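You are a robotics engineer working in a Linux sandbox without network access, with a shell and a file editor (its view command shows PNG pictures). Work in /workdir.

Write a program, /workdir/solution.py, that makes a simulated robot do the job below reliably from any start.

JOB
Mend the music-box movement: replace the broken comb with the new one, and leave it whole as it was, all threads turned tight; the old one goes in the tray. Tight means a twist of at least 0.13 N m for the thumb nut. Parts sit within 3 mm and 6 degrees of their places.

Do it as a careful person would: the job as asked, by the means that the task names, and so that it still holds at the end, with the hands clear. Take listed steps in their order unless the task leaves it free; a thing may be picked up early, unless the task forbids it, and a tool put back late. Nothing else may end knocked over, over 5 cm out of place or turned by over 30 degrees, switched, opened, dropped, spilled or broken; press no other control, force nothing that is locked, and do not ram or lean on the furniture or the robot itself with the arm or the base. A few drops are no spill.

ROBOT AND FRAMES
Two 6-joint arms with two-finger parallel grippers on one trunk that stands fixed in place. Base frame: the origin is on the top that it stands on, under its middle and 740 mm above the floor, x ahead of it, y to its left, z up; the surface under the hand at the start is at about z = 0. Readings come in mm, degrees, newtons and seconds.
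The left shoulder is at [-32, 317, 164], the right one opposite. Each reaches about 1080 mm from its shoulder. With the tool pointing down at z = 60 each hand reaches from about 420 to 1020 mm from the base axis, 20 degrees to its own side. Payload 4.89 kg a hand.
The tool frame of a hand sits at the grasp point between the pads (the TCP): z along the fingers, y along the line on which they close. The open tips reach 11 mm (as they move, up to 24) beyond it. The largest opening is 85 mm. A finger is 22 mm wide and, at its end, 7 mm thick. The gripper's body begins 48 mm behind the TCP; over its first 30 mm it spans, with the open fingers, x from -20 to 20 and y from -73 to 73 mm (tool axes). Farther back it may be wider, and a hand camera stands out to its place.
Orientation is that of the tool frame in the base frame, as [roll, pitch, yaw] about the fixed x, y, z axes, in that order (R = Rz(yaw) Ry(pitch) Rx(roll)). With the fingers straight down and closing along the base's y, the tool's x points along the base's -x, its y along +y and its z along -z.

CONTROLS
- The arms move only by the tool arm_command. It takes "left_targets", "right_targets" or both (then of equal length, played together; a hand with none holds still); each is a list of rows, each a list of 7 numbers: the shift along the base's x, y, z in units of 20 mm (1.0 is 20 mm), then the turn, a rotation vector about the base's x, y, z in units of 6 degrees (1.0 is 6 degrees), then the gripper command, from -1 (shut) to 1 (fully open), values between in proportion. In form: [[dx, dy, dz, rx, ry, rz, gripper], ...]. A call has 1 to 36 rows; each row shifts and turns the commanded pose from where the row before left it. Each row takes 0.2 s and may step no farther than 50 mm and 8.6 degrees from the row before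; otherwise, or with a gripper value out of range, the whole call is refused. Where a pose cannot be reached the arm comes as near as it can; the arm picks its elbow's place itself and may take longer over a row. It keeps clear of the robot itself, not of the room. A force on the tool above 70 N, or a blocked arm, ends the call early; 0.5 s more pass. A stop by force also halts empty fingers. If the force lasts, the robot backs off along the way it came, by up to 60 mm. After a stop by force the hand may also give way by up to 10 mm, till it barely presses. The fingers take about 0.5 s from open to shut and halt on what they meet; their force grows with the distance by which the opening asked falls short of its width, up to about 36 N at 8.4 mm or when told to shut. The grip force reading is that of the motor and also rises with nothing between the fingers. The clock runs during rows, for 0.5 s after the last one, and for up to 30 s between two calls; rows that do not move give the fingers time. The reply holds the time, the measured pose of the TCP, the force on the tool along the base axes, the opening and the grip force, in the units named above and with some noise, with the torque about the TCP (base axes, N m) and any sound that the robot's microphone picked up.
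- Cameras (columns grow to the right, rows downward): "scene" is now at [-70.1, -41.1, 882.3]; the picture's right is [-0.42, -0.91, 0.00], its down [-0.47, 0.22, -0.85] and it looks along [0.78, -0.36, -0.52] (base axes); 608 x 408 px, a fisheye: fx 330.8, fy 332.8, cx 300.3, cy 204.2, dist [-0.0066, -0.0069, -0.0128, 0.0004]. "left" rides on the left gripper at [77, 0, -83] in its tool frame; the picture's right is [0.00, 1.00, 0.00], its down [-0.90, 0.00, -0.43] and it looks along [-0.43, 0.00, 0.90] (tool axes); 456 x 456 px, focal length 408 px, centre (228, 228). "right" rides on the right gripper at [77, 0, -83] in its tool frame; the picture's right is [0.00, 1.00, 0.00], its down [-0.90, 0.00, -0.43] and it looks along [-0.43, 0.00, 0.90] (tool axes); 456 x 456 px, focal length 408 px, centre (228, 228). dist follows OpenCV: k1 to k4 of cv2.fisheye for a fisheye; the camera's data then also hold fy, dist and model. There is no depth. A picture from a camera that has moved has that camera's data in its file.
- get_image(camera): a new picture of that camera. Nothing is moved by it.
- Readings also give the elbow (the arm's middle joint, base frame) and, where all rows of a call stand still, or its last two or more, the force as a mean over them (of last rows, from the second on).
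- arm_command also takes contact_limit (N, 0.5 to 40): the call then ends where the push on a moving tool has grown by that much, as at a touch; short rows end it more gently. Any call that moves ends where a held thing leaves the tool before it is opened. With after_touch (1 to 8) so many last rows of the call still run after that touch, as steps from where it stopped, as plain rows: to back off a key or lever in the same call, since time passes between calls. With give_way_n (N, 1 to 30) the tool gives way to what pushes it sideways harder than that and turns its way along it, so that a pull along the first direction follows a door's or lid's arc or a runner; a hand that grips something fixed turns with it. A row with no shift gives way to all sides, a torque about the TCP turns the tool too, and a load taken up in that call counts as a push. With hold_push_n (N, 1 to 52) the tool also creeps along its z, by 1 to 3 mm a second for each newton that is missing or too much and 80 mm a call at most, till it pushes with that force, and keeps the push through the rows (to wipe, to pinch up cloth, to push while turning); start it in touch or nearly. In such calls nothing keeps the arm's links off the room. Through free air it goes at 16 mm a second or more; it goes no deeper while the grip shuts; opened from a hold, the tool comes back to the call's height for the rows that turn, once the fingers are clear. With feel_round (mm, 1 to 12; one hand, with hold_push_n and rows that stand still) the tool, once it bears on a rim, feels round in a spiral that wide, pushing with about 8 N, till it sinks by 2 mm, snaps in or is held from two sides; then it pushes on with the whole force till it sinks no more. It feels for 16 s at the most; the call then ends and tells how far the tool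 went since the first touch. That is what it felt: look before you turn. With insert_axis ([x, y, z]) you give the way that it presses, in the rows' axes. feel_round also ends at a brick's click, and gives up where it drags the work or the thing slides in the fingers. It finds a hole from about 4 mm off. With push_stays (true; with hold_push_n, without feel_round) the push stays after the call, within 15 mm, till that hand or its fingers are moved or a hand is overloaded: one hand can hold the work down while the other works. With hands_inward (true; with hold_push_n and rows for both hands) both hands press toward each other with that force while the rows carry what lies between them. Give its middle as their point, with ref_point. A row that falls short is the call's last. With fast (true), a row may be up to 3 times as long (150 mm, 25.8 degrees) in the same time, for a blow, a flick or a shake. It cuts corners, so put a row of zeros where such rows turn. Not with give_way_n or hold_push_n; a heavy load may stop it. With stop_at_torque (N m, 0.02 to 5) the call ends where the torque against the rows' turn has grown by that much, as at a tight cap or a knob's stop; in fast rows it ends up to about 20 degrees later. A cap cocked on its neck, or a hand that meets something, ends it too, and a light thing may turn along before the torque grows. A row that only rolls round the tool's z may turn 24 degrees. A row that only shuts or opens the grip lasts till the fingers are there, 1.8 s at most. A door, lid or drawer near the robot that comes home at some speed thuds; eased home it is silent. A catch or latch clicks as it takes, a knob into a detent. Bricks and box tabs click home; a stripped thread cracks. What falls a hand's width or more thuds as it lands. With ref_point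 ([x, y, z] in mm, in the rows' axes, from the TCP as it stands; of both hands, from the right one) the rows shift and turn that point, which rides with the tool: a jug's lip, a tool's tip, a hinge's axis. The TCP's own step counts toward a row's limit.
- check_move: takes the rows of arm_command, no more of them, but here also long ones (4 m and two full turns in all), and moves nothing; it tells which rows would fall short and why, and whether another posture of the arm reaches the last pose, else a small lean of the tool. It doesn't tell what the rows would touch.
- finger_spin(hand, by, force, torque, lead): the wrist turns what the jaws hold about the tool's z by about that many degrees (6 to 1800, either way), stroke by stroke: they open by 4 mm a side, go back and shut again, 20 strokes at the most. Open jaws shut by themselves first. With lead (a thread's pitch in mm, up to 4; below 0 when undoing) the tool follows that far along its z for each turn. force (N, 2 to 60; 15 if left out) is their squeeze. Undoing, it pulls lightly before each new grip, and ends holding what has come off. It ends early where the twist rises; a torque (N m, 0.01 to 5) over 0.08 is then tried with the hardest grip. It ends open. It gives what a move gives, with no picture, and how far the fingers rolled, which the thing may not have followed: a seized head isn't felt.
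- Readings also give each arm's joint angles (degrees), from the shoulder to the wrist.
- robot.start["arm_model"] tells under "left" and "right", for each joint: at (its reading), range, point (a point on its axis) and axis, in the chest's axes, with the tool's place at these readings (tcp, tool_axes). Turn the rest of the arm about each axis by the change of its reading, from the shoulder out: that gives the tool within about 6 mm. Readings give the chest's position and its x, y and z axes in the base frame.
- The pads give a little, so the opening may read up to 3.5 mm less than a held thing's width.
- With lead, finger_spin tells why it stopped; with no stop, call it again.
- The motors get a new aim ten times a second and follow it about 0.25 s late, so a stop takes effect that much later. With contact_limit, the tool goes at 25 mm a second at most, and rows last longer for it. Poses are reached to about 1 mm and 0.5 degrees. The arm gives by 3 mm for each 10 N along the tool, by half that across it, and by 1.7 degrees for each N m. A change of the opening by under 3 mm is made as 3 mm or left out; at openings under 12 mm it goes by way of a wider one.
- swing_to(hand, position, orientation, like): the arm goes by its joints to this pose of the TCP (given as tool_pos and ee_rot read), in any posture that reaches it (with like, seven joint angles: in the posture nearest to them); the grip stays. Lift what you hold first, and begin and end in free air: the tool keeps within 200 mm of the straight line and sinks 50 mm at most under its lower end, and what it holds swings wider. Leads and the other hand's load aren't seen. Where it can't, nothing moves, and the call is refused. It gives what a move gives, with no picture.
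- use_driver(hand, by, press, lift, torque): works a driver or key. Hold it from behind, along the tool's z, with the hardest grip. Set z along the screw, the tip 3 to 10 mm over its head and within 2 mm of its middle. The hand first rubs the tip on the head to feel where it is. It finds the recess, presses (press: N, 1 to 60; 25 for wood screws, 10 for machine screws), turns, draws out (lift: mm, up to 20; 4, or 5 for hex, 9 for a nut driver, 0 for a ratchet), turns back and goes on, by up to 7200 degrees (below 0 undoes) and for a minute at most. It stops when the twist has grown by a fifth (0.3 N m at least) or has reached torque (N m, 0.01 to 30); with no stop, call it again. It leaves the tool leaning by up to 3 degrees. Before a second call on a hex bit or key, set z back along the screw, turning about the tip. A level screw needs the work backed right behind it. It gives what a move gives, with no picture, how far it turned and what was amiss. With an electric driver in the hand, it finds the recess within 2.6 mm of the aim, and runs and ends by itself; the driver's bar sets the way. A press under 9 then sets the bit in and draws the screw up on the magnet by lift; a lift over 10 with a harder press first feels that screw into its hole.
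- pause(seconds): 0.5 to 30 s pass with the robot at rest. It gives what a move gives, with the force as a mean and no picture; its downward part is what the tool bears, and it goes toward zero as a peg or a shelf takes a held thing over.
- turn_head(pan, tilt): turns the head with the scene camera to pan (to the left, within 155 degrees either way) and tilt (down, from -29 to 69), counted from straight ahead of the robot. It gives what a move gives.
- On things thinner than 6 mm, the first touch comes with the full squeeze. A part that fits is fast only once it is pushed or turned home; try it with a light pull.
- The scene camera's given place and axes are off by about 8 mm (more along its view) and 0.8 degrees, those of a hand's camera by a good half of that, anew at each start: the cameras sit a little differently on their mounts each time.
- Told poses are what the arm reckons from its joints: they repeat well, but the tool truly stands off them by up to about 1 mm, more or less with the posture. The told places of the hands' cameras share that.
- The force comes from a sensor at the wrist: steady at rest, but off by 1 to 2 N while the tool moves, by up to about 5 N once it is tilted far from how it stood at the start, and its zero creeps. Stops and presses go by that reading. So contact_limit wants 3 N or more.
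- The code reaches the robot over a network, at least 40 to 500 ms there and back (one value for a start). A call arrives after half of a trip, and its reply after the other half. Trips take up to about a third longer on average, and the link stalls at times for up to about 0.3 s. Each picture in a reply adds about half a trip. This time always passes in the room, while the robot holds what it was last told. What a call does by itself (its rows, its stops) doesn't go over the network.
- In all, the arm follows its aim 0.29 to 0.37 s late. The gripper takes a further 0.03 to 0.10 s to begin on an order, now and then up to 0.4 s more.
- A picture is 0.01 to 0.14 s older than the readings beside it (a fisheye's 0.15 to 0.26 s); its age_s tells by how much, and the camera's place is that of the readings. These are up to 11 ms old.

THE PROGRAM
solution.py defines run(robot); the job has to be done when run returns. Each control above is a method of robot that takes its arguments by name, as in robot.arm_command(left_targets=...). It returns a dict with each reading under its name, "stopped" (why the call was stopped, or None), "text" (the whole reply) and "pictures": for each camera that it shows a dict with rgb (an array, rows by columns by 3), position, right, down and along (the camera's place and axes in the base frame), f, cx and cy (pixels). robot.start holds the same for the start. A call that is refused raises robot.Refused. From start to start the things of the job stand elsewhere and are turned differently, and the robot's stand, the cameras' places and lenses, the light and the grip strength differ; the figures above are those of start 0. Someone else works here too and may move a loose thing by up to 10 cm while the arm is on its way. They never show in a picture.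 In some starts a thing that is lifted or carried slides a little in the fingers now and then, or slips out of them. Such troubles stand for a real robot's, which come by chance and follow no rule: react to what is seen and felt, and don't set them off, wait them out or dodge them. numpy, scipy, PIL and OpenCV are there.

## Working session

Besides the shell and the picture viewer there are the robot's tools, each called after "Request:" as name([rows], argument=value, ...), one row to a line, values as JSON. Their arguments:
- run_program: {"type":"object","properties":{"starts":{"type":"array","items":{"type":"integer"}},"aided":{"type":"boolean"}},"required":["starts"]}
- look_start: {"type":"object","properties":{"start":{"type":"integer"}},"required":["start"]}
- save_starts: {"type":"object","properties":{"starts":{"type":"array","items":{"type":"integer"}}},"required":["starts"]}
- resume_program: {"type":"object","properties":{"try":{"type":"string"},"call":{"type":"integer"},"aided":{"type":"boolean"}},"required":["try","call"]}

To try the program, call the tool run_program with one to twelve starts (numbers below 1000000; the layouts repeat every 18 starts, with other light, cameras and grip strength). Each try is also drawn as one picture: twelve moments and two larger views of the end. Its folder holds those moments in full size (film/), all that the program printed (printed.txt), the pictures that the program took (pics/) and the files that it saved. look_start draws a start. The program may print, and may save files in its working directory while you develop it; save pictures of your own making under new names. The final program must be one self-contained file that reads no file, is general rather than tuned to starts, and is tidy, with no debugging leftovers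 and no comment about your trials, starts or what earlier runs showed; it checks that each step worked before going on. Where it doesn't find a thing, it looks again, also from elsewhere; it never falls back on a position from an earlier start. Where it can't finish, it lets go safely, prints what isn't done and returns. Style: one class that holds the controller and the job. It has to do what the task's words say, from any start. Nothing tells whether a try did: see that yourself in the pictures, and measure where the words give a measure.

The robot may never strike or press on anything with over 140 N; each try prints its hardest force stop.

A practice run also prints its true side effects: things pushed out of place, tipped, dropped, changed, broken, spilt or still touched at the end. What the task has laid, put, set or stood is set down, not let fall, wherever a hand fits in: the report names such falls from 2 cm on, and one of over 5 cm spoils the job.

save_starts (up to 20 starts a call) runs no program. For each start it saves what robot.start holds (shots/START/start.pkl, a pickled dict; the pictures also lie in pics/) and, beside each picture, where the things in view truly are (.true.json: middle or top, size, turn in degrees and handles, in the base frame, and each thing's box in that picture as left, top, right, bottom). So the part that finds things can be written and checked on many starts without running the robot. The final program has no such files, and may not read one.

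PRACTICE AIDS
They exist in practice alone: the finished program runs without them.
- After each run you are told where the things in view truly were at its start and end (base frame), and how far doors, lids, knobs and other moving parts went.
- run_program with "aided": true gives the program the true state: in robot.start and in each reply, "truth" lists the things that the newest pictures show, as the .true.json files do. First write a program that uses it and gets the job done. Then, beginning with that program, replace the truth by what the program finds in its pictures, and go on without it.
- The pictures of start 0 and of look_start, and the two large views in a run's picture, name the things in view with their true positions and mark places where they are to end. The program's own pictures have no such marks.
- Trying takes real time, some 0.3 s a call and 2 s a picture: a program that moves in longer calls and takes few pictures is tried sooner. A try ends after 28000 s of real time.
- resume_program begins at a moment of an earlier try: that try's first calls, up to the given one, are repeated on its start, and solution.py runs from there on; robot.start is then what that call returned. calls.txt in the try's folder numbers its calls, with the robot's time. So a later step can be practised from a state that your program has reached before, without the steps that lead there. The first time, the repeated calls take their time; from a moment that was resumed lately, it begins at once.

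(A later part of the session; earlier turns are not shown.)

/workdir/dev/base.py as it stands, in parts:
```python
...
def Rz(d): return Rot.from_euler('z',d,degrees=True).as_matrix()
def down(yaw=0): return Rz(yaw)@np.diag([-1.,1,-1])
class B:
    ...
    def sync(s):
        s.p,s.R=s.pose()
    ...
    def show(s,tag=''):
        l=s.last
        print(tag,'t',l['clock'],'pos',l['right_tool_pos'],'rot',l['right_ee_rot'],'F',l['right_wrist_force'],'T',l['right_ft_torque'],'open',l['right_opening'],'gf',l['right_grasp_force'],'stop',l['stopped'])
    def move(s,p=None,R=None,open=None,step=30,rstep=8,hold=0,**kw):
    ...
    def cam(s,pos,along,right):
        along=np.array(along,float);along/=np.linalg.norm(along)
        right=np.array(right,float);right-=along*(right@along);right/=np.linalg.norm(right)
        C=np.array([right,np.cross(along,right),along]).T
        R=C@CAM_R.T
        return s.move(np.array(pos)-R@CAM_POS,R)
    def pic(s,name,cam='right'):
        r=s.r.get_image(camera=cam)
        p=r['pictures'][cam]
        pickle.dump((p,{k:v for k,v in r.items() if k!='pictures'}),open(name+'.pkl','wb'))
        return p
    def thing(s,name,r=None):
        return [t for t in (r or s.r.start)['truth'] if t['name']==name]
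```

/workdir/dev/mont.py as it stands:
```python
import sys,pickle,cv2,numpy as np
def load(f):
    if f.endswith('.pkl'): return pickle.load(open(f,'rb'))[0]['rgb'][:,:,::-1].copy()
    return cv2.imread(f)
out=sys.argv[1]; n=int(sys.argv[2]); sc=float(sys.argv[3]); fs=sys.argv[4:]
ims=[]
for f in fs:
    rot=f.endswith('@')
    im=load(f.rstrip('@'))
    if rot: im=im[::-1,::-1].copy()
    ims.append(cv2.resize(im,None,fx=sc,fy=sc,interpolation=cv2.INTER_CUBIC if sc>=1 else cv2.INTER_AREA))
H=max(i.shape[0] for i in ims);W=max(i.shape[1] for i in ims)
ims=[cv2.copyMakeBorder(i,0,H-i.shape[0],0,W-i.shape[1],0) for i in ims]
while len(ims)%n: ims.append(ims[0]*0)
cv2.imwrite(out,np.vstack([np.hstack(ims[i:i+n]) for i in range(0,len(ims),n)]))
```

View /workdir/pics/a.png

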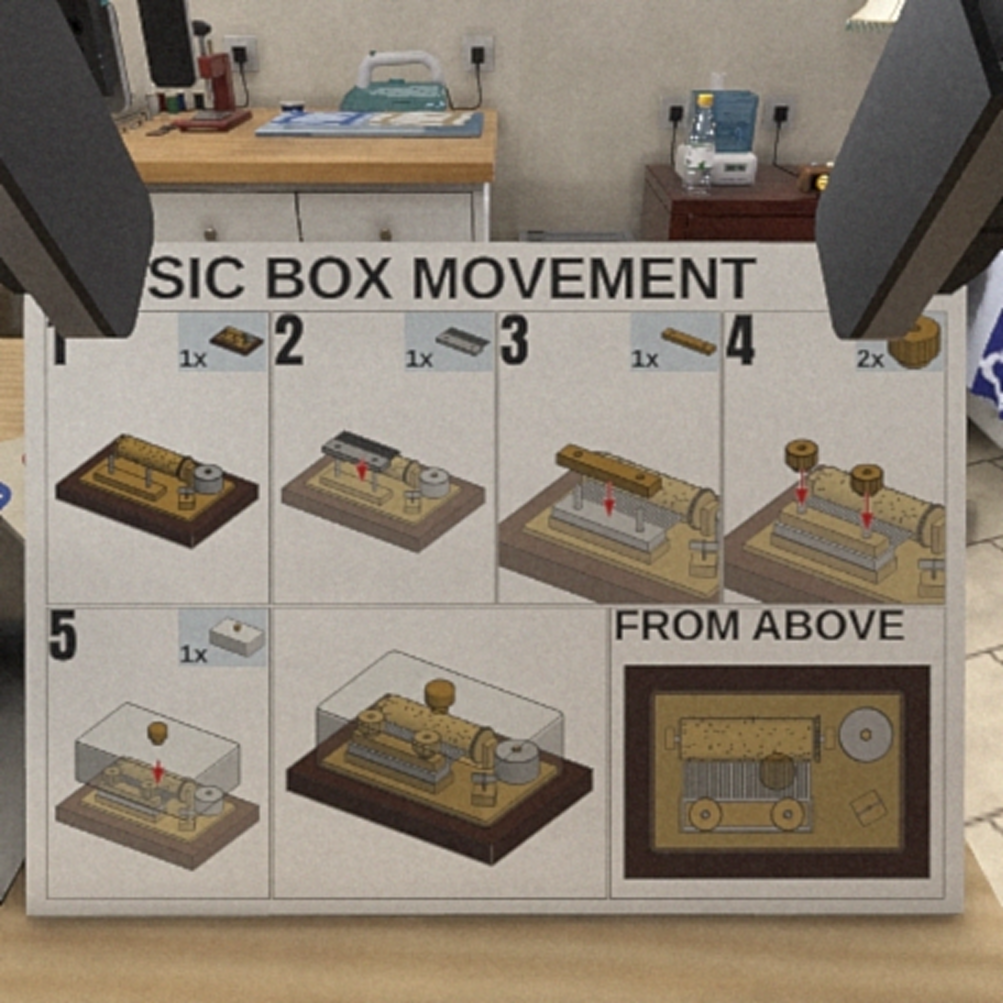

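View /workdir/pics/b.png

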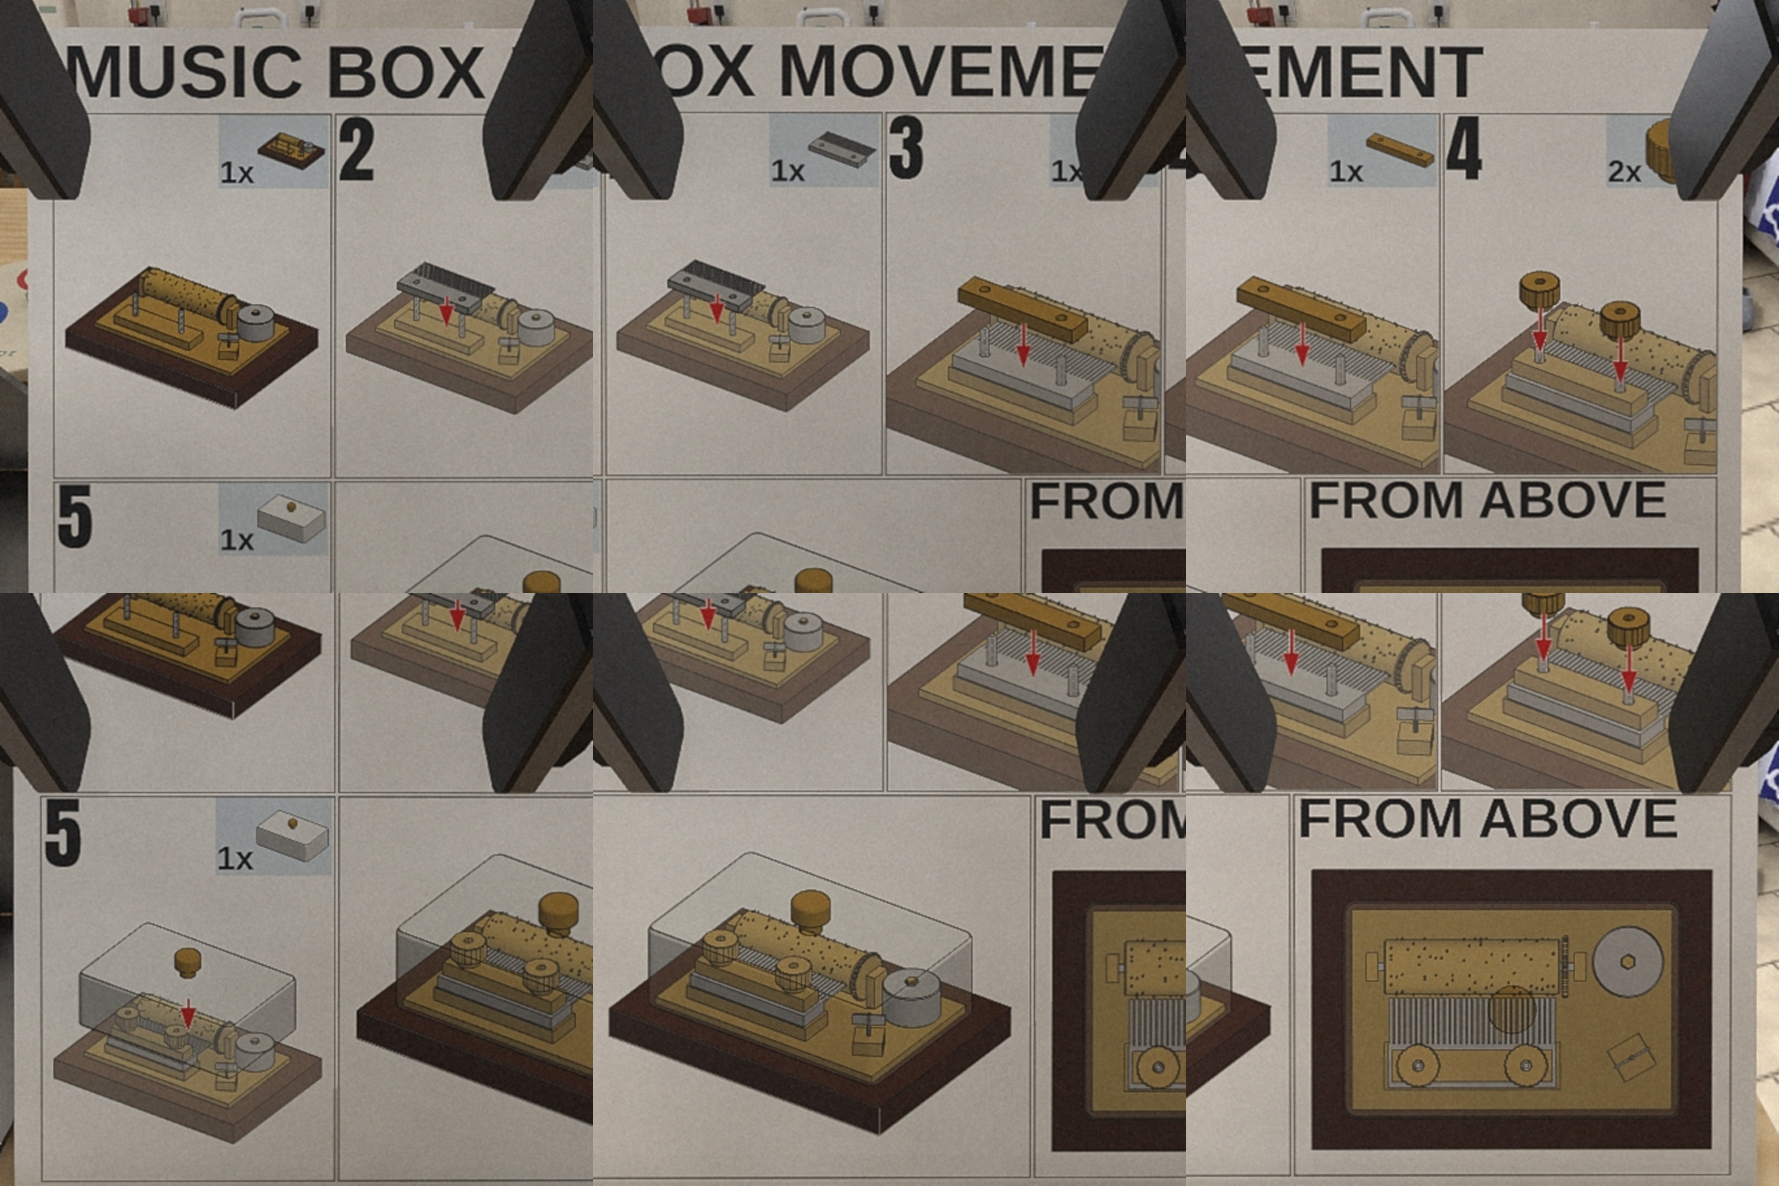

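View /workdir/pics/c.png

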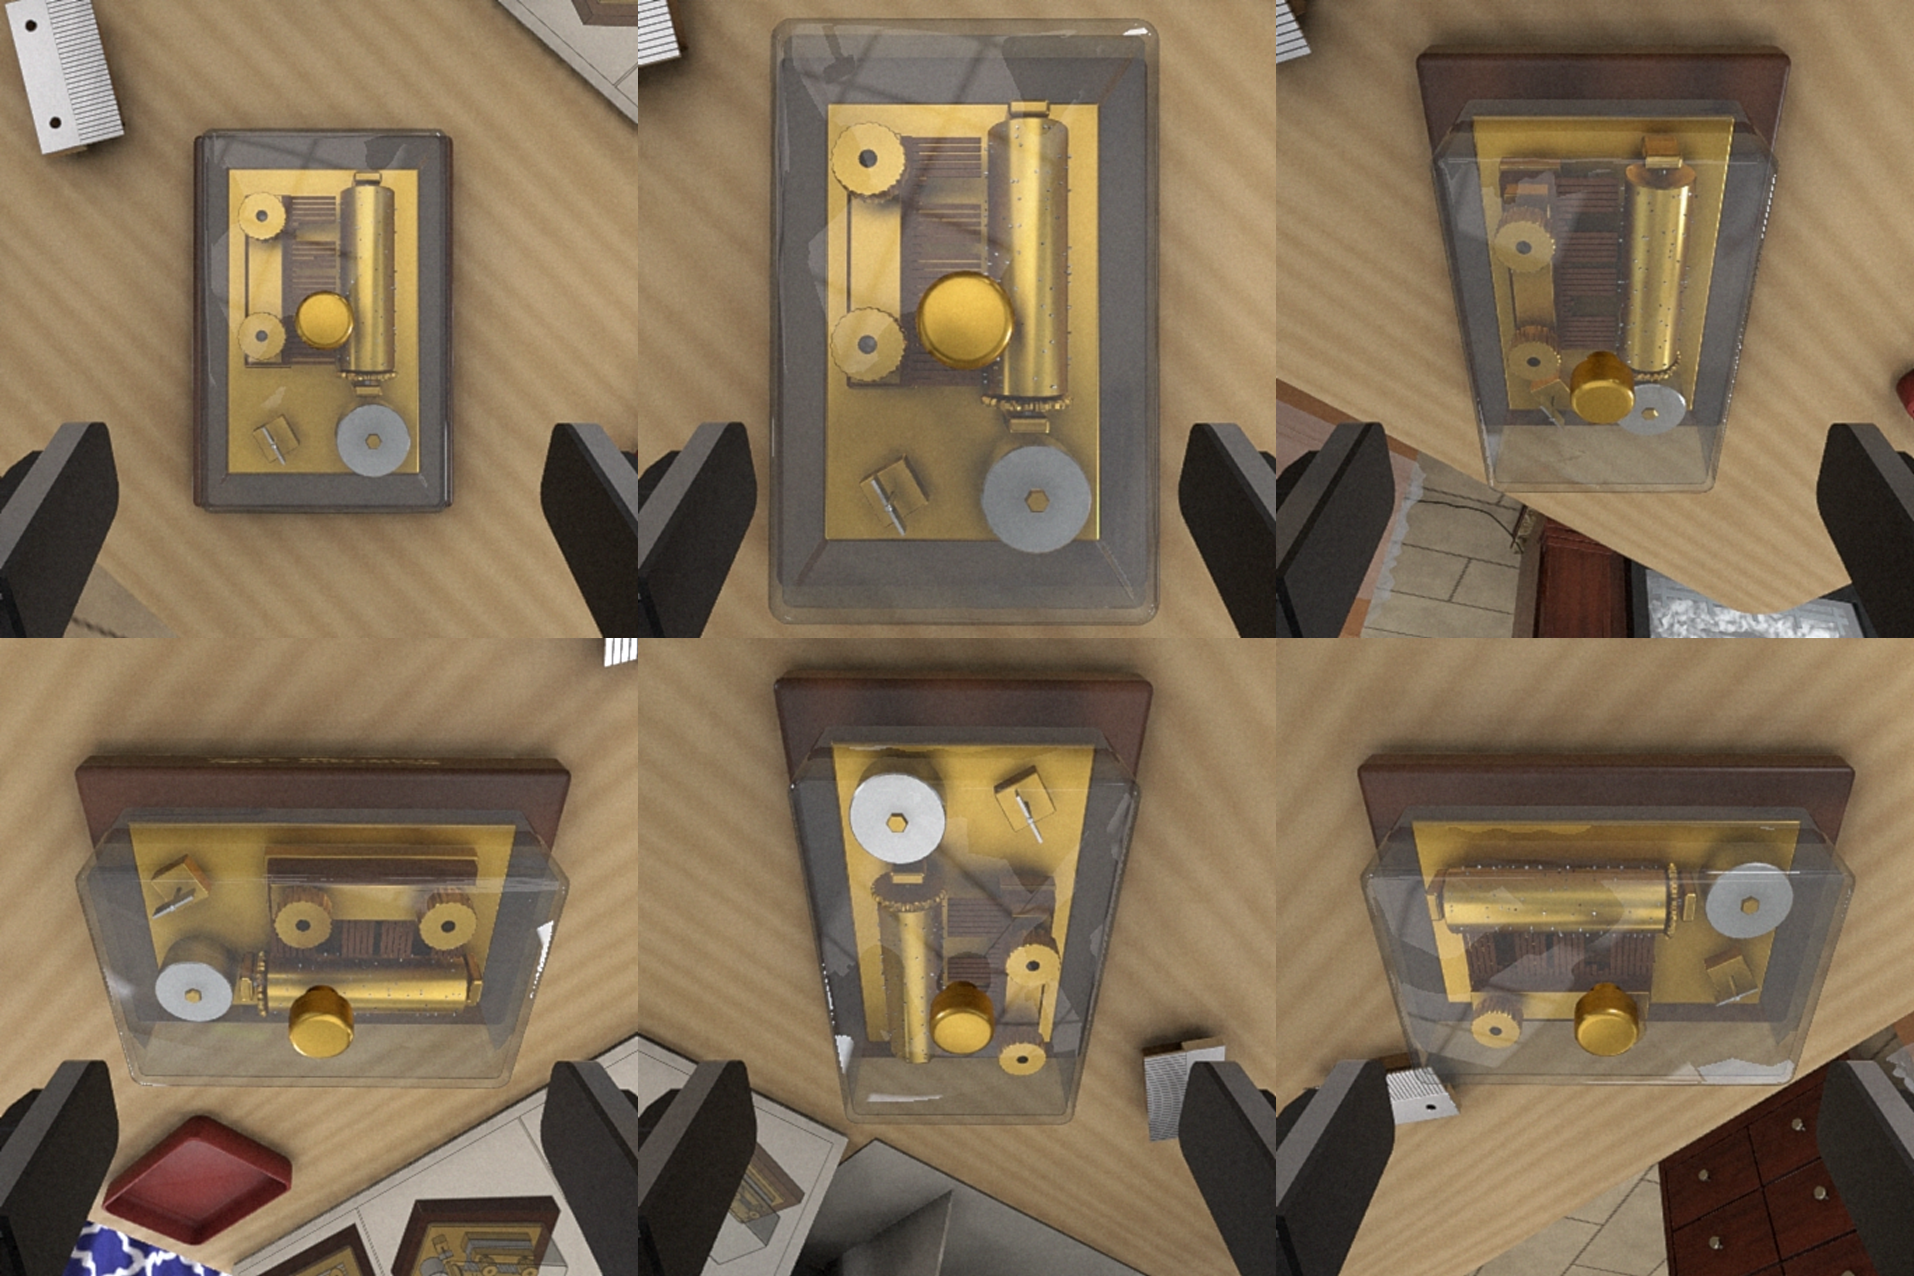

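View /workdir/pics/d.png

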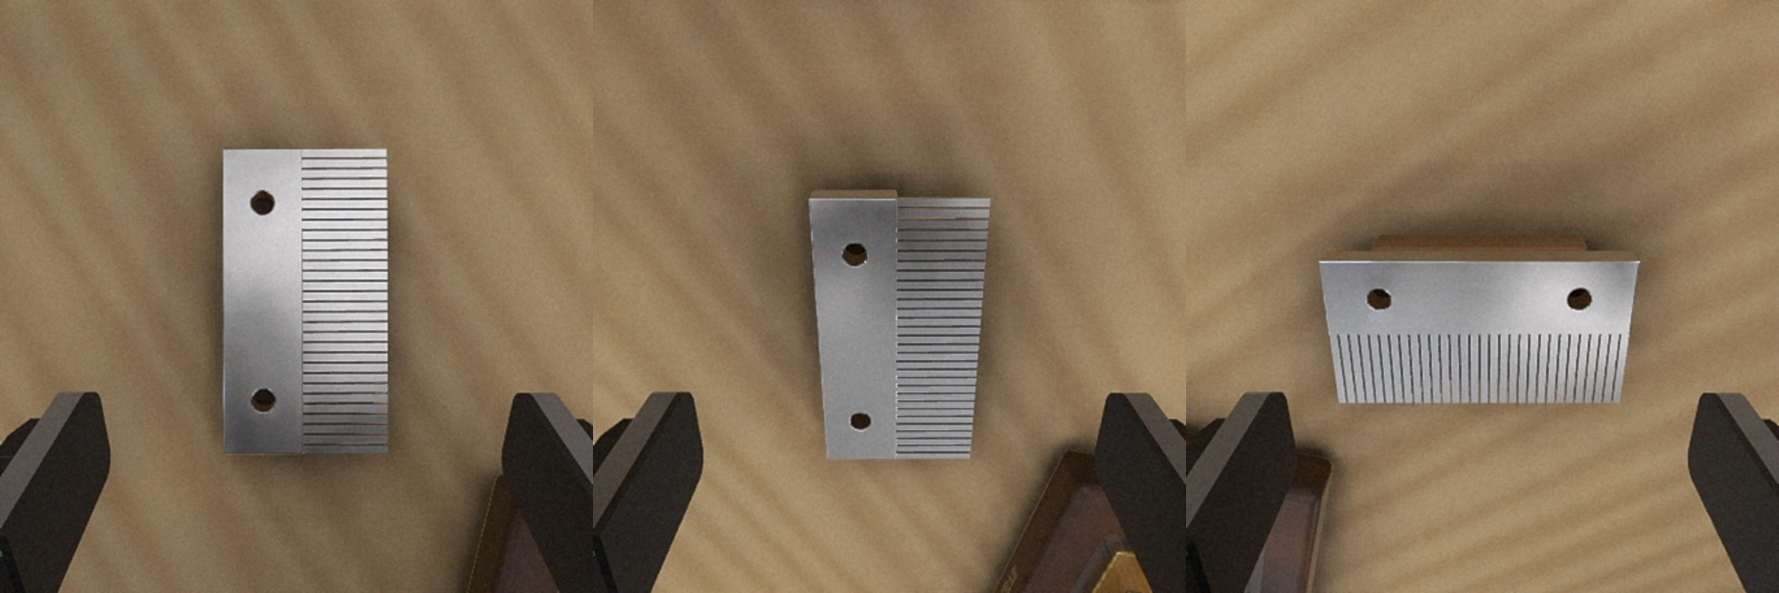

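```bash
cd /workdir; cat > dev/ex2.py <<'E'
def run(robot):
    b=B(robot)
    m=b.thing('music box movement')[0]; c=np.array(m['centre']); yaw=m['yaw']
    M=lambda x,y,z: np.array([c[0],c[1],0])+Rz(yaw)@[x,y,z]
    b.move([560,-430,300])
    b.move([780,-490,80],down(0),hold=2); b.show('over'); b.pic('f85')
    for w in (85,60,30,0):
        b.move(open=w,hold=4); b.show(f'w{w}'); b.pic(f'f{w}')
        b.move([780,-490,35]); 
        b.move([780,-490,0],step=2,contact_limit=4); b.show('touch'); 
        if w==85: print(b.last['text'][:300])
        b.last=robot.pause(seconds=0.6); b.show('pause')
        b.move(hold=1); b.show('zero row')
        b.move([780,-490,80]); b.show('up')
    b.move([780,-490,180])
    b.move(M(0,0,180),down(yaw),open=50); b.show()
    b.move(M(0,0,110)); b.show(); b.pic('knob')
    b.move(open=0,hold=4); b.show('grip'); b.pic('knob2')
    b.move(M(0,0,125),step=3); b.show('lift')
    b.move(M(0,0,190),step=10,hold=3); b.show('lift'); b.pic('knob3')
    b.move([800,-490,190],down(0)); b.show()
    b.move([800,-490,100]);b.move([800,-490,70],step=2,contact_limit=4); b.show('down')
    b.move(open=50,hold=4); b.show()
    b.move([800,-490,200],open=85)
    b.move(M(0,0,200),down(yaw))
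    for h in (260,180):
        b.cam(M(-10,-10,h),[0,0,-1],Rz(yaw)@[0,1,0]); b.show(); b.pic(f'top{h}')
    for a in (180,90,0,-90):
        b.move(M(-20,-28,150),down(yaw+(a+b_a)/2 if a!=180 else yaw+90)); b_a=a
        b.move(M(-20,-28,130),down(yaw+a)); b.show(); b.pic(f'd{a}')
        d=Rz(yaw+a)@np.array([1,0,0])
        al=np.array([d[0],d[1],-1.0]);al/=np.linalg.norm(al)
        b.cam(M(-20,-20,45)-al*200,al,Rz(yaw+a)@[0,1,0]); b.show(); b.pic(f'obl{a}')
    b.move(M(-20,-28,150),down(yaw))
E
cat dev/base.py dev/ex2.py > solution.py
```

```text
(no output)
```

Request:
run_program(starts=[1], aided=true)

```text
start 1: the program ran to its end; ended at 108 s after 71 calls; force stops 0; side effects: none; picture: runs/004_start1/film.png
truly, at the start (base frame, mm): music box movement middle [583.0, -421.0, 31.0], turned -48.0 degrees; new comb middle [389.0, -414.0, 16.0], turned -34.0 degrees; clamp bar middle [549.0, -425.0, 48.0], turned -48.0 degrees; dust cover middle [583.0, -421.0, 61.0], turned -48.0 degrees; thumb nut middle [531.0, -405.0, 61.0], turned -48.0 degrees; thumb nut middle [567.0, -445.0, 61.0], turned -48.0 degrees; broken comb middle [558.0, -417.0, 40.0], turned -48.0 degrees; scrap top [825.0, -325.0, 4.0], turned 0.0 degrees; music box leaflet middle [716.0, -124.0, 133.0], turned 0.0 degrees; cone holder middle [644.0, 54.0, 20.0], turned 180.0 degrees; cone cup middle [535.0, 49.0, 6.0], turned 180.0 degrees; cone holder middle [632.0, 127.0, 20.0], turned 180.0 degrees; cone cup middle [530.0, 137.0, 6.0], turned 180.0 degrees; comb rest middle [389.0, -415.0, 6.0], turned -34.0 degrees; thread stand leaflet middle [280.0, -134.0, 133.0], turned 180.0 degrees; cone holder middle [620.0, 200.0, 20.0], turned 180.0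 degrees
truly, at the end (base frame, mm): music box movement middle [583.0, -421.0, 31.0], turned -48.0 degrees; new comb middle [389.0, -414.0, 16.0], turned -34.0 degrees; clamp bar middle [549.0, -425.0, 48.0], turned -48.0 degrees; dust cover middle [800.0, -489.0, 39.0], turned 0.0 degrees; thumb nut middle [531.0, -405.0, 61.0], turned -48.0 degrees; thumb nut middle [567.0, -445.0, 61.0], turned -48.0 degrees; broken comb middle [558.0, -417.0, 40.0], turned -48.0 degrees; scrap top [825.0, -325.0, 4.0], turned 0.0 degrees; music box leaflet middle [716.0, -124.0, 133.0], turned 0.0 degrees; tray middle [825.0, -325.0, 11.0], turned 0.0 degrees; cone holder middle [644.0, 54.0, 20.0], turned 180.0 degrees; cone cup middle [535.0, 49.0, 6.0], turned 180.0 degrees; cone holder middle [632.0, 127.0, 20.0], turned 180.0 degrees; cone cup middle [530.0, 137.0, 6.0], turned 180.0 degrees; thread stand leaflet middle [280.0, -134.0, 133.0], turned 180.0 degrees; cone holder middle [620.0, 200.0, 20.0], turned 180.0 degrees
 None
 t 51.4 pos [583.1, -421.3, 179.6] rot [179.8, 0.0, 132.0] F [0.1, 0.7, 0.1] T [-0.07, 0.0, 0.02] open 50.0 gf 0.1 stop None
 t 52.8 pos [583.4, -421.3, 110.3] rot [179.9, -0.2, 132.2] F [0.8, 0.1, -0.4] T [-0.01, 0.11, 0.02] open 50.0 gf 0.0 stop None
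grip t 55.2 pos [583.2, -421.2, 110.5] rot [179.9, -0.2, 132.2] F [-0.4, 0.2, 0.1] T [-0.01, 0.04, 0.01] open 23.6 gf 43.3 stop None
lift t 57.4 pos [582.9, -420.9, 124.9] rot [179.9, -0.2, 132.2] F [-0.1, 0.8, -2.6] T [-0.13, -0.01, -0.01] open 23.6 gf 43.0 stop None
lift t 60.3 pos [582.9, -421.0, 189.8] rot [179.9, -0.2, 132.2] F [-0.2, 0.4, -3.0] T [-0.07, -0.04, -0.02] open 23.6 gf 42.7 stop None
 t 63.4 pos [800.0, -490.4, 190.3] rot [-180.0, 0.0, -179.9] F [-0.8, 0.7, -2.5] T [-0.09, -0.1, -0.01] open 23.6 gf 42.6 stop None
down t 67.0 pos [800.1, -489.7, 91.2] rot [-180.0, 0.0, -179.9] F [-0.2, 0.1, -1.3] T [-0.02, -0.06, 0.01] open 23.6 gf 42.6 stop stopped in row 7 (right hand): the force on the tool changed by as much as was asked; the commanded pose now lies on the row's line, as far along as the tool got
 t 69.1 pos [800.1, -489.7, 91.3] rot [-180.0, 0.0, -179.9] F [0.0, 0.1, 0.8] T [-0.02, 0.0, 0.02] open 50.4 gf 0.0 stop None
 t 74.9 pos [591.6, -445.6, 151.6] rot [179.8, -25.7, 132.2] F [0.7, 0.7, 0.2] T [-0.07, 0.1, 0.07] open 85.1 gf 0.0 stop None
 t 76.7 pos [592.0, -445.8, 71.6] rot [179.9, -25.7, 132.1] F [0.2, 0.6, -0.4] T [-0.05, 0.03, 0.04] open 85.1 gf 0.0 stop None
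 t 83.5 pos [549.9, -425.5, 129.4] rot [179.8, 0.1, -47.8] F [-0.5, 0.5, 0.1] T [-0.07, -0.08, 0.04] open 85.1 gf 0.1 stop None
 t 85.3 pos [582.9, -450.6, 133.6] rot [180.0, 19.6, -47.9] F [0.7, 0.7, -1.0] T [-0.06, 0.13, 0.03] open 85.1 gf 0.0 stop None
 t 89.9 pos [550.0, -425.4, 129.6] rot [179.9, -0.1, -137.9] F [-0.8, 0.7, 0.1] T [-0.1, -0.13, 0.02] open 85.1 gf 0.1 stop None
 t 91.7 pos [525.0, -447.3, 134.1] rot [-179.8, 19.3, -137.7] F [0.9, -0.9, -0.9] T [0.18, 0.09, 0.04] open 85.1 gf 0.1 stop None
 t 96.4 pos [549.8, -425.6, 129.7] rot [-180.0, -0.2, 131.9] F [0.0, 0.9, 0.4] T [-0.11, -0.01, 0.0] open 85.1 gf 0.0 stop None
 t 98.2 pos [528.1, -389.6, 133.9] rot [-180.0, 19.6, 131.9] F [-0.9, -0.5, 0.2] T [0.05, -0.12, 0.07] open 85.1 gf 0.1 stop None
 t 102.8 pos [550.2, -425.3, 130.3] rot [-179.9, 0.1, 42.0] F [-0.3, 0.8, 0.9] T [-0.12, -0.04, 0.01] open 85.1 gf 0.2 stop None
 t 104.7 pos [586.3, -391.8, 134.1] rot [179.9, 19.5, 42.1] F [-0.7, 0.3, 0.0] T [-0.07, -0.13, 0.03] open 85.1 gf 0.1 stop None
```

```bash
cd /workdir; d=runs/004_start1; head -22 $d/printed.txt | grep -v '^left\|^clock' | cut -c1-170 | head -4; grep -E '^(touch|pause|zero|up|w[0-9])' $d/printed.txt | cut -c1-140; python3 dev/mont.py pics/a.png 4 1 $d/f{85,60,30,0}.pkl $d/knob*.pkl $d/top260.pkl;  python3 dev/mont.py pics/b.png 3 1.4 $d/top180.pkl $d/d90.pkl $d/obl{0,90,180,-90}.pkl
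```

```text
over t 5.4 pos [779.9, -490.5, 80.0] rot [-180.0, 0.1, 179.9] F [-0.6, 0.5, 0.1] T [-0.09, -0.08, 0.0] open 85.1 gf 0.1 stop None
w85 t 7.6 pos [779.9, -490.5, 80.1] rot [-180.0, 0.1, 179.9] F [-0.5, 0.4, 0.1] T [-0.09, -0.08, 0.0] open 85.1 gf 0.2 stop None
touch t 12.9 pos [780.2, -490.8, 11.3] rot [-180.0, 0.1, 179.9] F [-0.5, 0.8, 1.0] T [-0.14, -0.05, 0.07] open 85.1 gf 0.0 stop stopped in row 15 (right hand): the force 
right_tool_
w85 t 7.6 pos [779.9, -490.5, 80.1] rot [-180.0, 0.1, 179.9] F [-0.5, 0.4, 0.1] T [-0.09, -0.08, 0.0] open 85.1 gf 0.2 stop None
touch t 12.9 pos [780.2, -490.8, 11.3] rot [-180.0, 0.1, 179.9] F [-0.5, 0.8, 1.0] T [-0.14, -0.05, 0.07] open 85.1 gf 0.0 stop stopped in r
pause t 14.2 pos [780.3, -490.8, 11.3] rot [-180.0, 0.1, 179.9] F [-0.5, 0.7, 0.3] T [-0.09, -0.06, 0.03] open 85.1 gf 0.3 stop None
zero row t 15.5 pos [780.3, -490.8, 11.3] rot [-180.0, 0.1, 179.9] F [-0.5, 1.1, 0.3] T [-0.15, -0.07, 0.04] open 85.1 gf 0.4 stop None
up t 17.0 pos [779.4, -490.1, 79.9] rot [-180.0, 0.1, 179.9] F [0.2, 0.5, -0.4] T [-0.05, 0.03, 0.0] open 85.1 gf 0.0 stop None
w60 t 19.0 pos [780.3, -489.1, 79.9] rot [-180.0, 0.1, 179.9] F [0.0, 0.7, 0.0] T [-0.11, -0.02, 0.0] open 60.5 gf 0.0 stop None
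touch t 23.6 pos [780.0, -489.7, 19.1] rot [-180.0, 0.1, 179.9] F [0.5, 0.4, 0.1] T [-0.11, 0.03, 0.02] open 60.5 gf 0.2 stop stopped in row
pause t 24.9 pos [779.9, -489.7, 19.1] rot [-180.0, 0.1, 179.9] F [0.3, 0.2, 0.0] T [-0.09, 0.06, 0.02] open 60.5 gf 0.0 stop None
zero row t 26.1 pos [780.0, -489.7, 19.1] rot [-180.0, 0.1, 179.9] F [0.2, 0.3, 0.0] T [-0.09, 0.03, 0.02] open 60.5 gf 0.1 stop None
up t 27.6 pos [779.6, -489.6, 80.0] rot [-180.0, 0.1, 179.9] F [-0.9, 1.1, -0.1] T [-0.17, -0.12, -0.01] open 60.5 gf 0.1 stop None
w30 t 29.8 pos [780.5, -490.2, 79.7] rot [-180.0, 0.1, 179.9] F [-1.0, 1.2, -0.1] T [-0.16, -0.13, -0.01] open 30.4 gf 0.0 stop None
touch t 33.8 pos [780.2, -489.7, 23.9] rot [-180.0, 0.1, 179.9] F [-0.3, 0.8, 0.6] T [-0.13, -0.04, -0.01] open 30.4 gf 0.0 stop stopped in 
pause t 35.1 pos [780.2, -489.7, 23.9] rot [-180.0, 0.1, 179.9] F [-0.3, 1.2, 0.0] T [-0.18, -0.04, 0.0] open 30.4 gf 0.0 stop None
zero row t 36.3 pos [780.2, -489.7, 23.9] rot [-180.0, 0.1, 179.9] F [-0.3, 0.9, -0.1] T [-0.14, -0.04, -0.01] open 30.4 gf 0.1 stop None
up t 37.6 pos [779.4, -489.9, 79.9] rot [-180.0, 0.1, 179.9] F [-0.2, 1.1, -0.7] T [-0.16, -0.04, -0.01] open 30.4 gf 0.0 stop None
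w0 t 39.6 pos [779.4, -489.9, 79.9] rot [-180.0, 0.1, 179.9] F [-0.4, 1.4, -1.0] T [-0.22, -0.07, 0.0] open 0.0 gf 31.3 stop None
touch t 43.6 pos [779.9, -490.0, 24.3] rot [-180.0, 0.1, 179.9] F [-0.8, 0.1, 0.8] T [-0.01, -0.1, 0.03] open 0.0 gf 31.0 stop stopped in ro
pause t 45.0 pos [779.9, -490.0, 24.3] rot [-180.0, 0.1, 179.9] F [-0.9, -0.1, 0.2] T [0.01, -0.11, 0.03] open 0.0 gf 30.9 stop None
zero row t 46.2 pos [779.9, -490.0, 24.3] rot [-180.0, 0.1, 179.9] F [-0.8, -0.2, 0.2] T [0.04, -0.1, 0.03] open 0.0 gf 31.1 stop None
up t 47.5 pos [779.8, -489.8, 79.6] rot [-180.0, 0.1, 179.9] F [0.1, -0.1, 0.0] T [0.01, 0.0, -0.01] open 0.0 gf 30.9 stop None
```

View /workdir/pics/a.png

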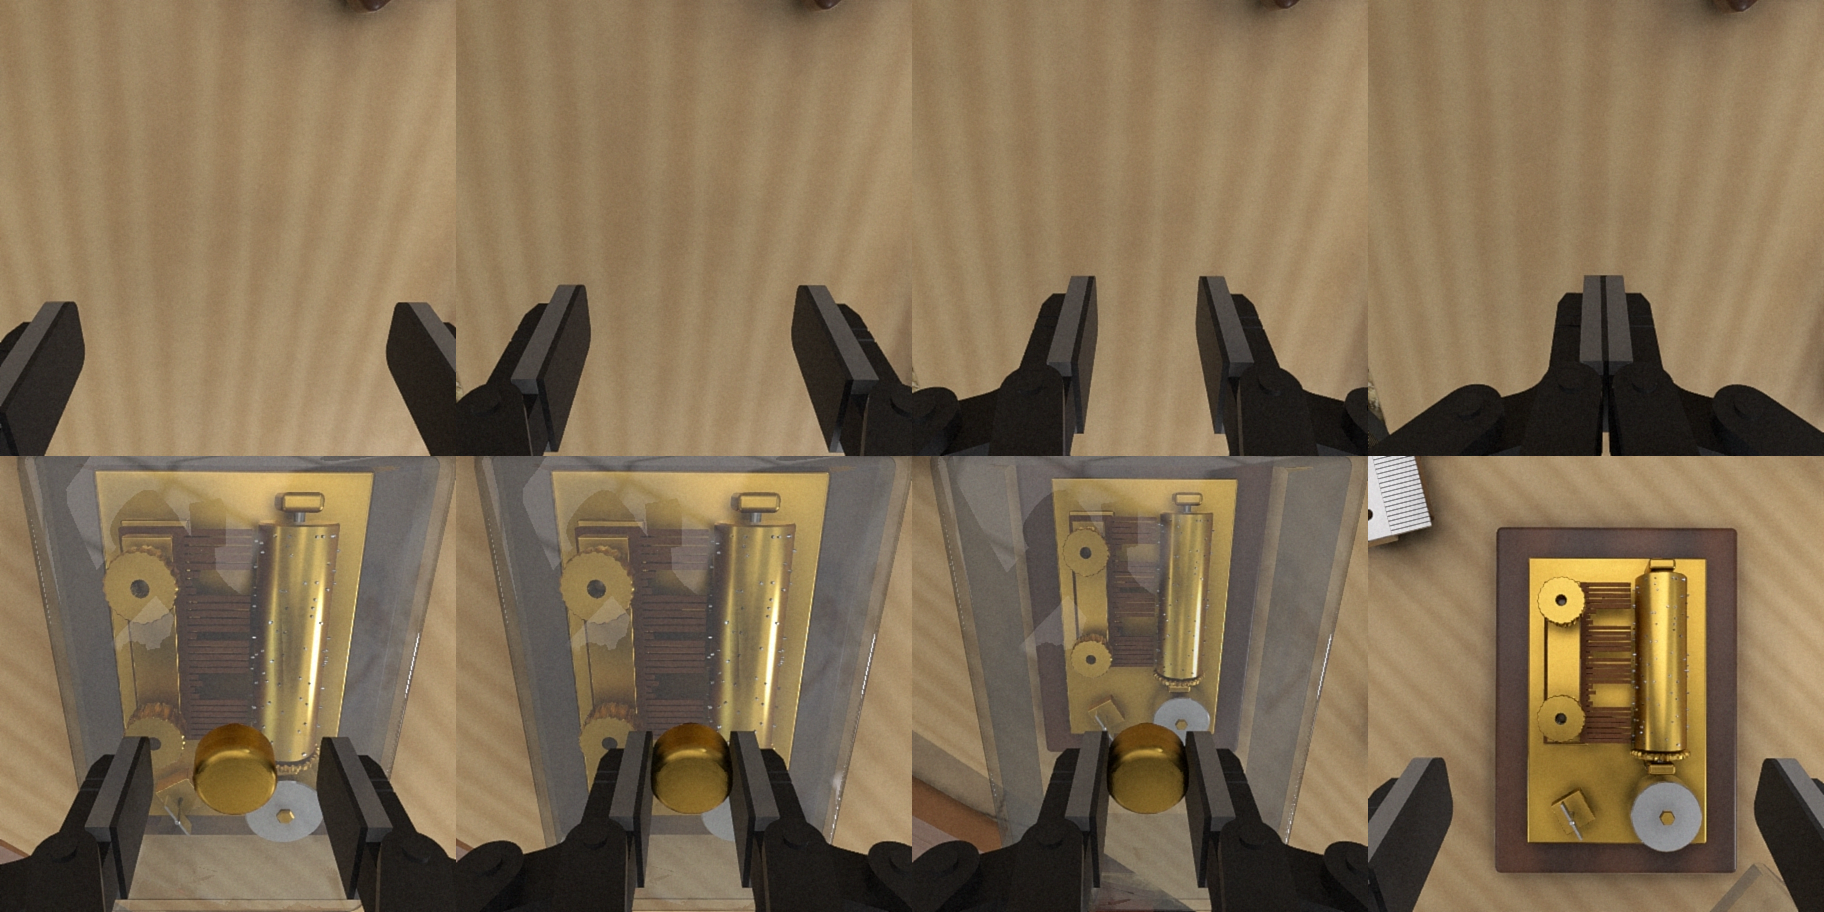

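View /workdir/pics/b.png

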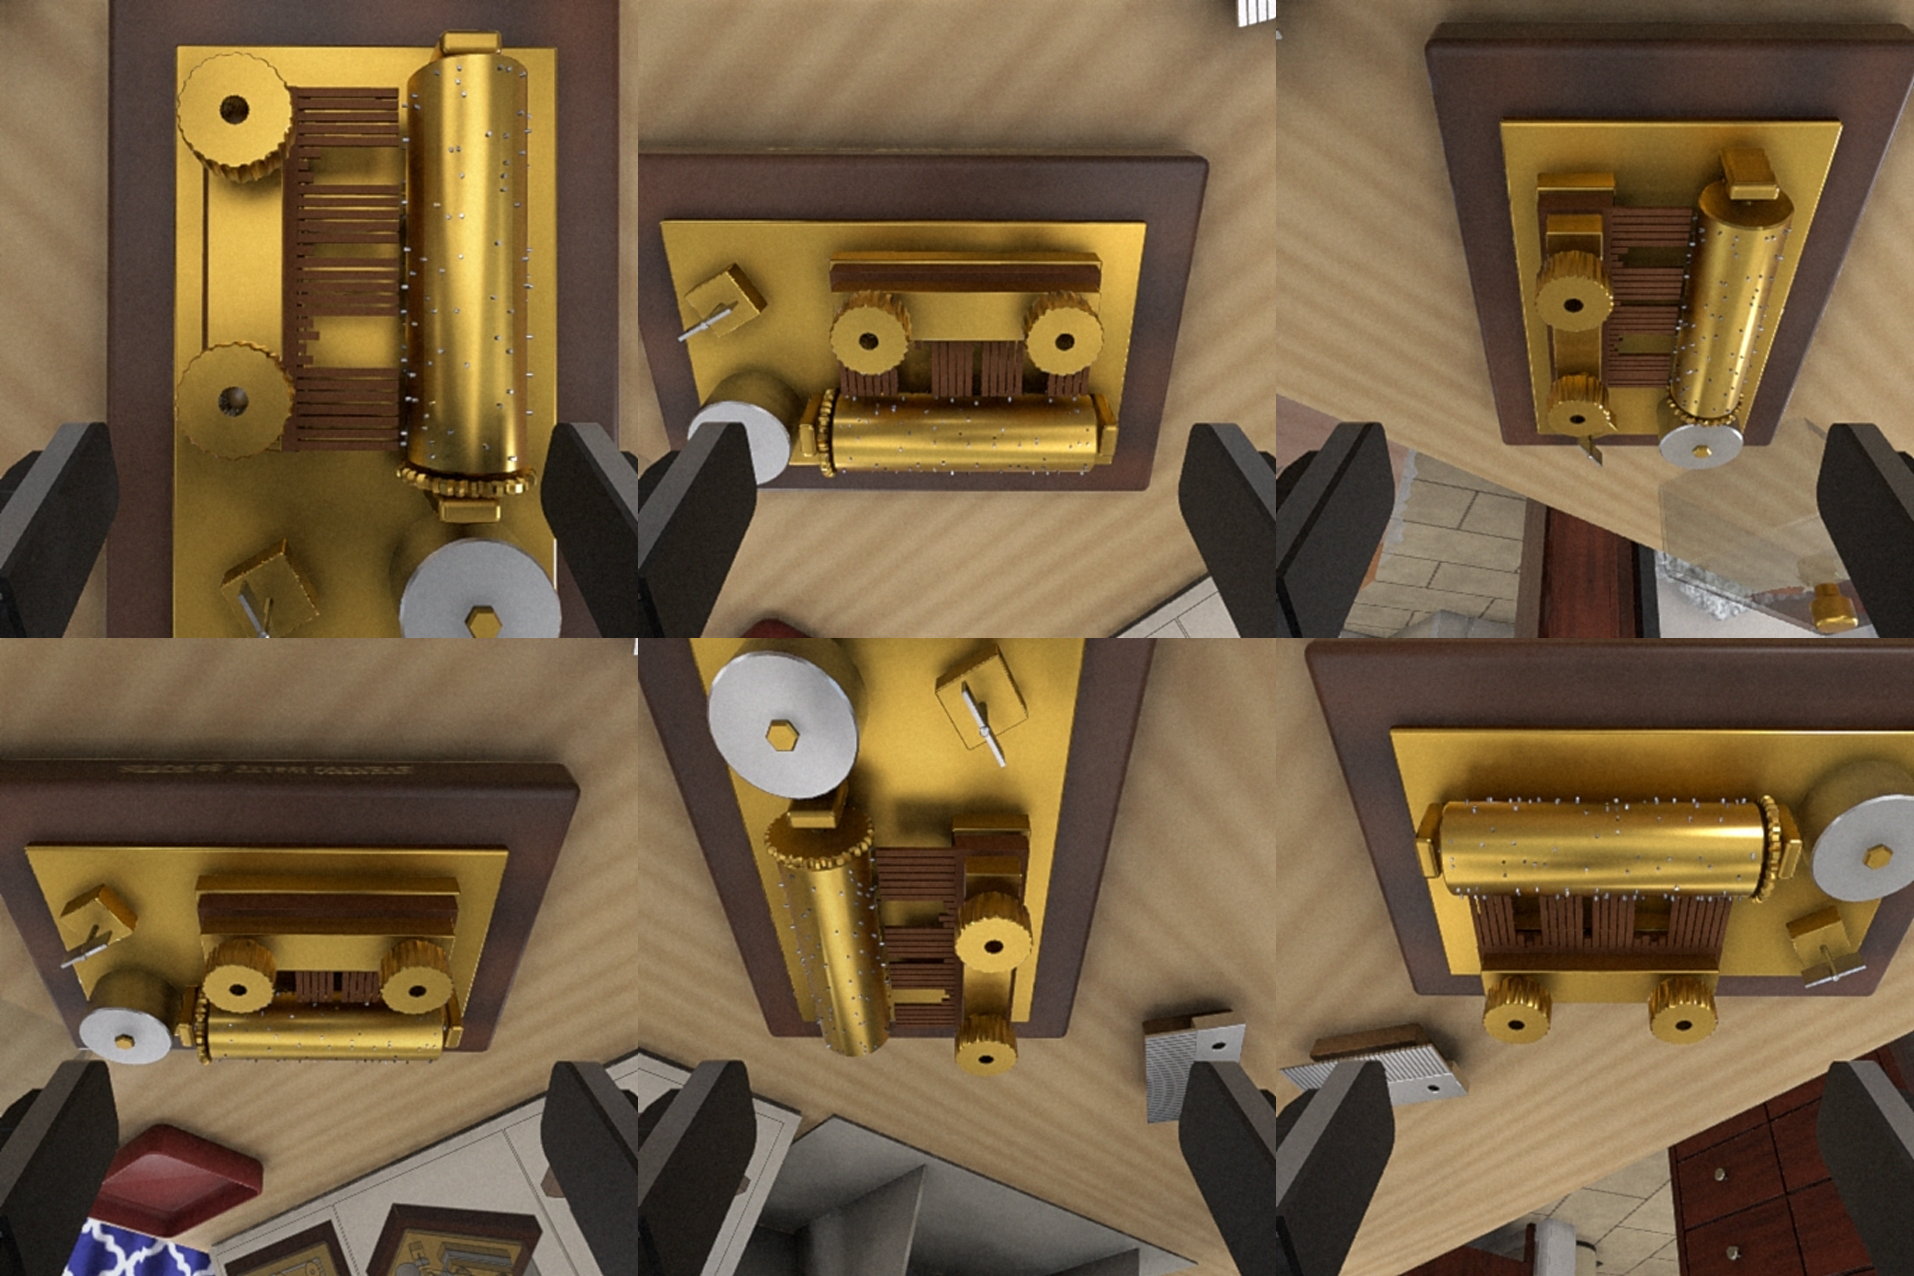

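```bash
cd /workdir; cat > dev/ex3.py <<'E'
def run(robot):
    b=B(robot)
    c=np.array([583,-421]); yaw=-48
    M=lambda x,y,z: np.array([c[0],c[1],0])+Rz(yaw)@[x,y,z]
    def txt():
        print('   ',[l for l in b.last['text'].split('\n') if not l.startswith(('left','right_','chest','head','clock'))])
    for i,(x,park) in enumerate(((-47,(520,-530)),(7,(470,-530)))):
        b.move(M(x,-28,120),down(yaw+90),open=36,hold=2); b.show(); b.pic(f'n{i}a')
        b.move(M(x,-28,80),step=10); b.show(); b.pic(f'n{i}b')
        for k in range(4):
            b.last=robot.finger_spin(hand='right',by=-1800 if k else -720,force=30,lead=-1.0); b.sync(); b.show('spin'); txt()
            b.pic(f'n{i}c{k}')
            print([t for t in b.last['truth'] if t['name']=='thumb nut'])
            if b.last['right_grasp_force']>5: break
        b.move(b.p+[0,0,30],open=0,step=4); b.show('lift'); b.pic(f'n{i}d')
        b.move([*park,120],down(0)); b.move([*park,40]); b.move([*park,15],step=2,contact_limit=4); b.show('down')
        b.move(open=36,hold=3); b.pic(f'n{i}e'); b.move([*park,120])
    b.move(M(-20,-28,120),down(yaw),open=28); b.pic('bar0')
    b.move(M(-20,-28,70),step=10); b.show(); b.pic('bar1')
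    b.move(open=0,hold=3); b.show('grip');  b.pic('bar2')
    b.move(M(-20,-28,100),step=3,contact_limit=8); b.show('lift'); b.pic('bar3')
    b.move(M(-20,-28,120))
    park=(390,-520)
    b.move([*park,120],down(0)); b.move([*park,40]); b.move([*park,15],step=2,contact_limit=4); b.show('down')
    b.move(open=28,hold=3); b.pic(f'bar4'); b.move([*park,120])
    b.move(M(-20,-28,90),down(yaw+90),open=85,hold=3); b.pic('old0')
    b.move(M(-20,-28,75)); b.pic('old1'); b.show()
E
cat dev/base.py dev/ex3.py > solution.py
```

```text
(no output)
```

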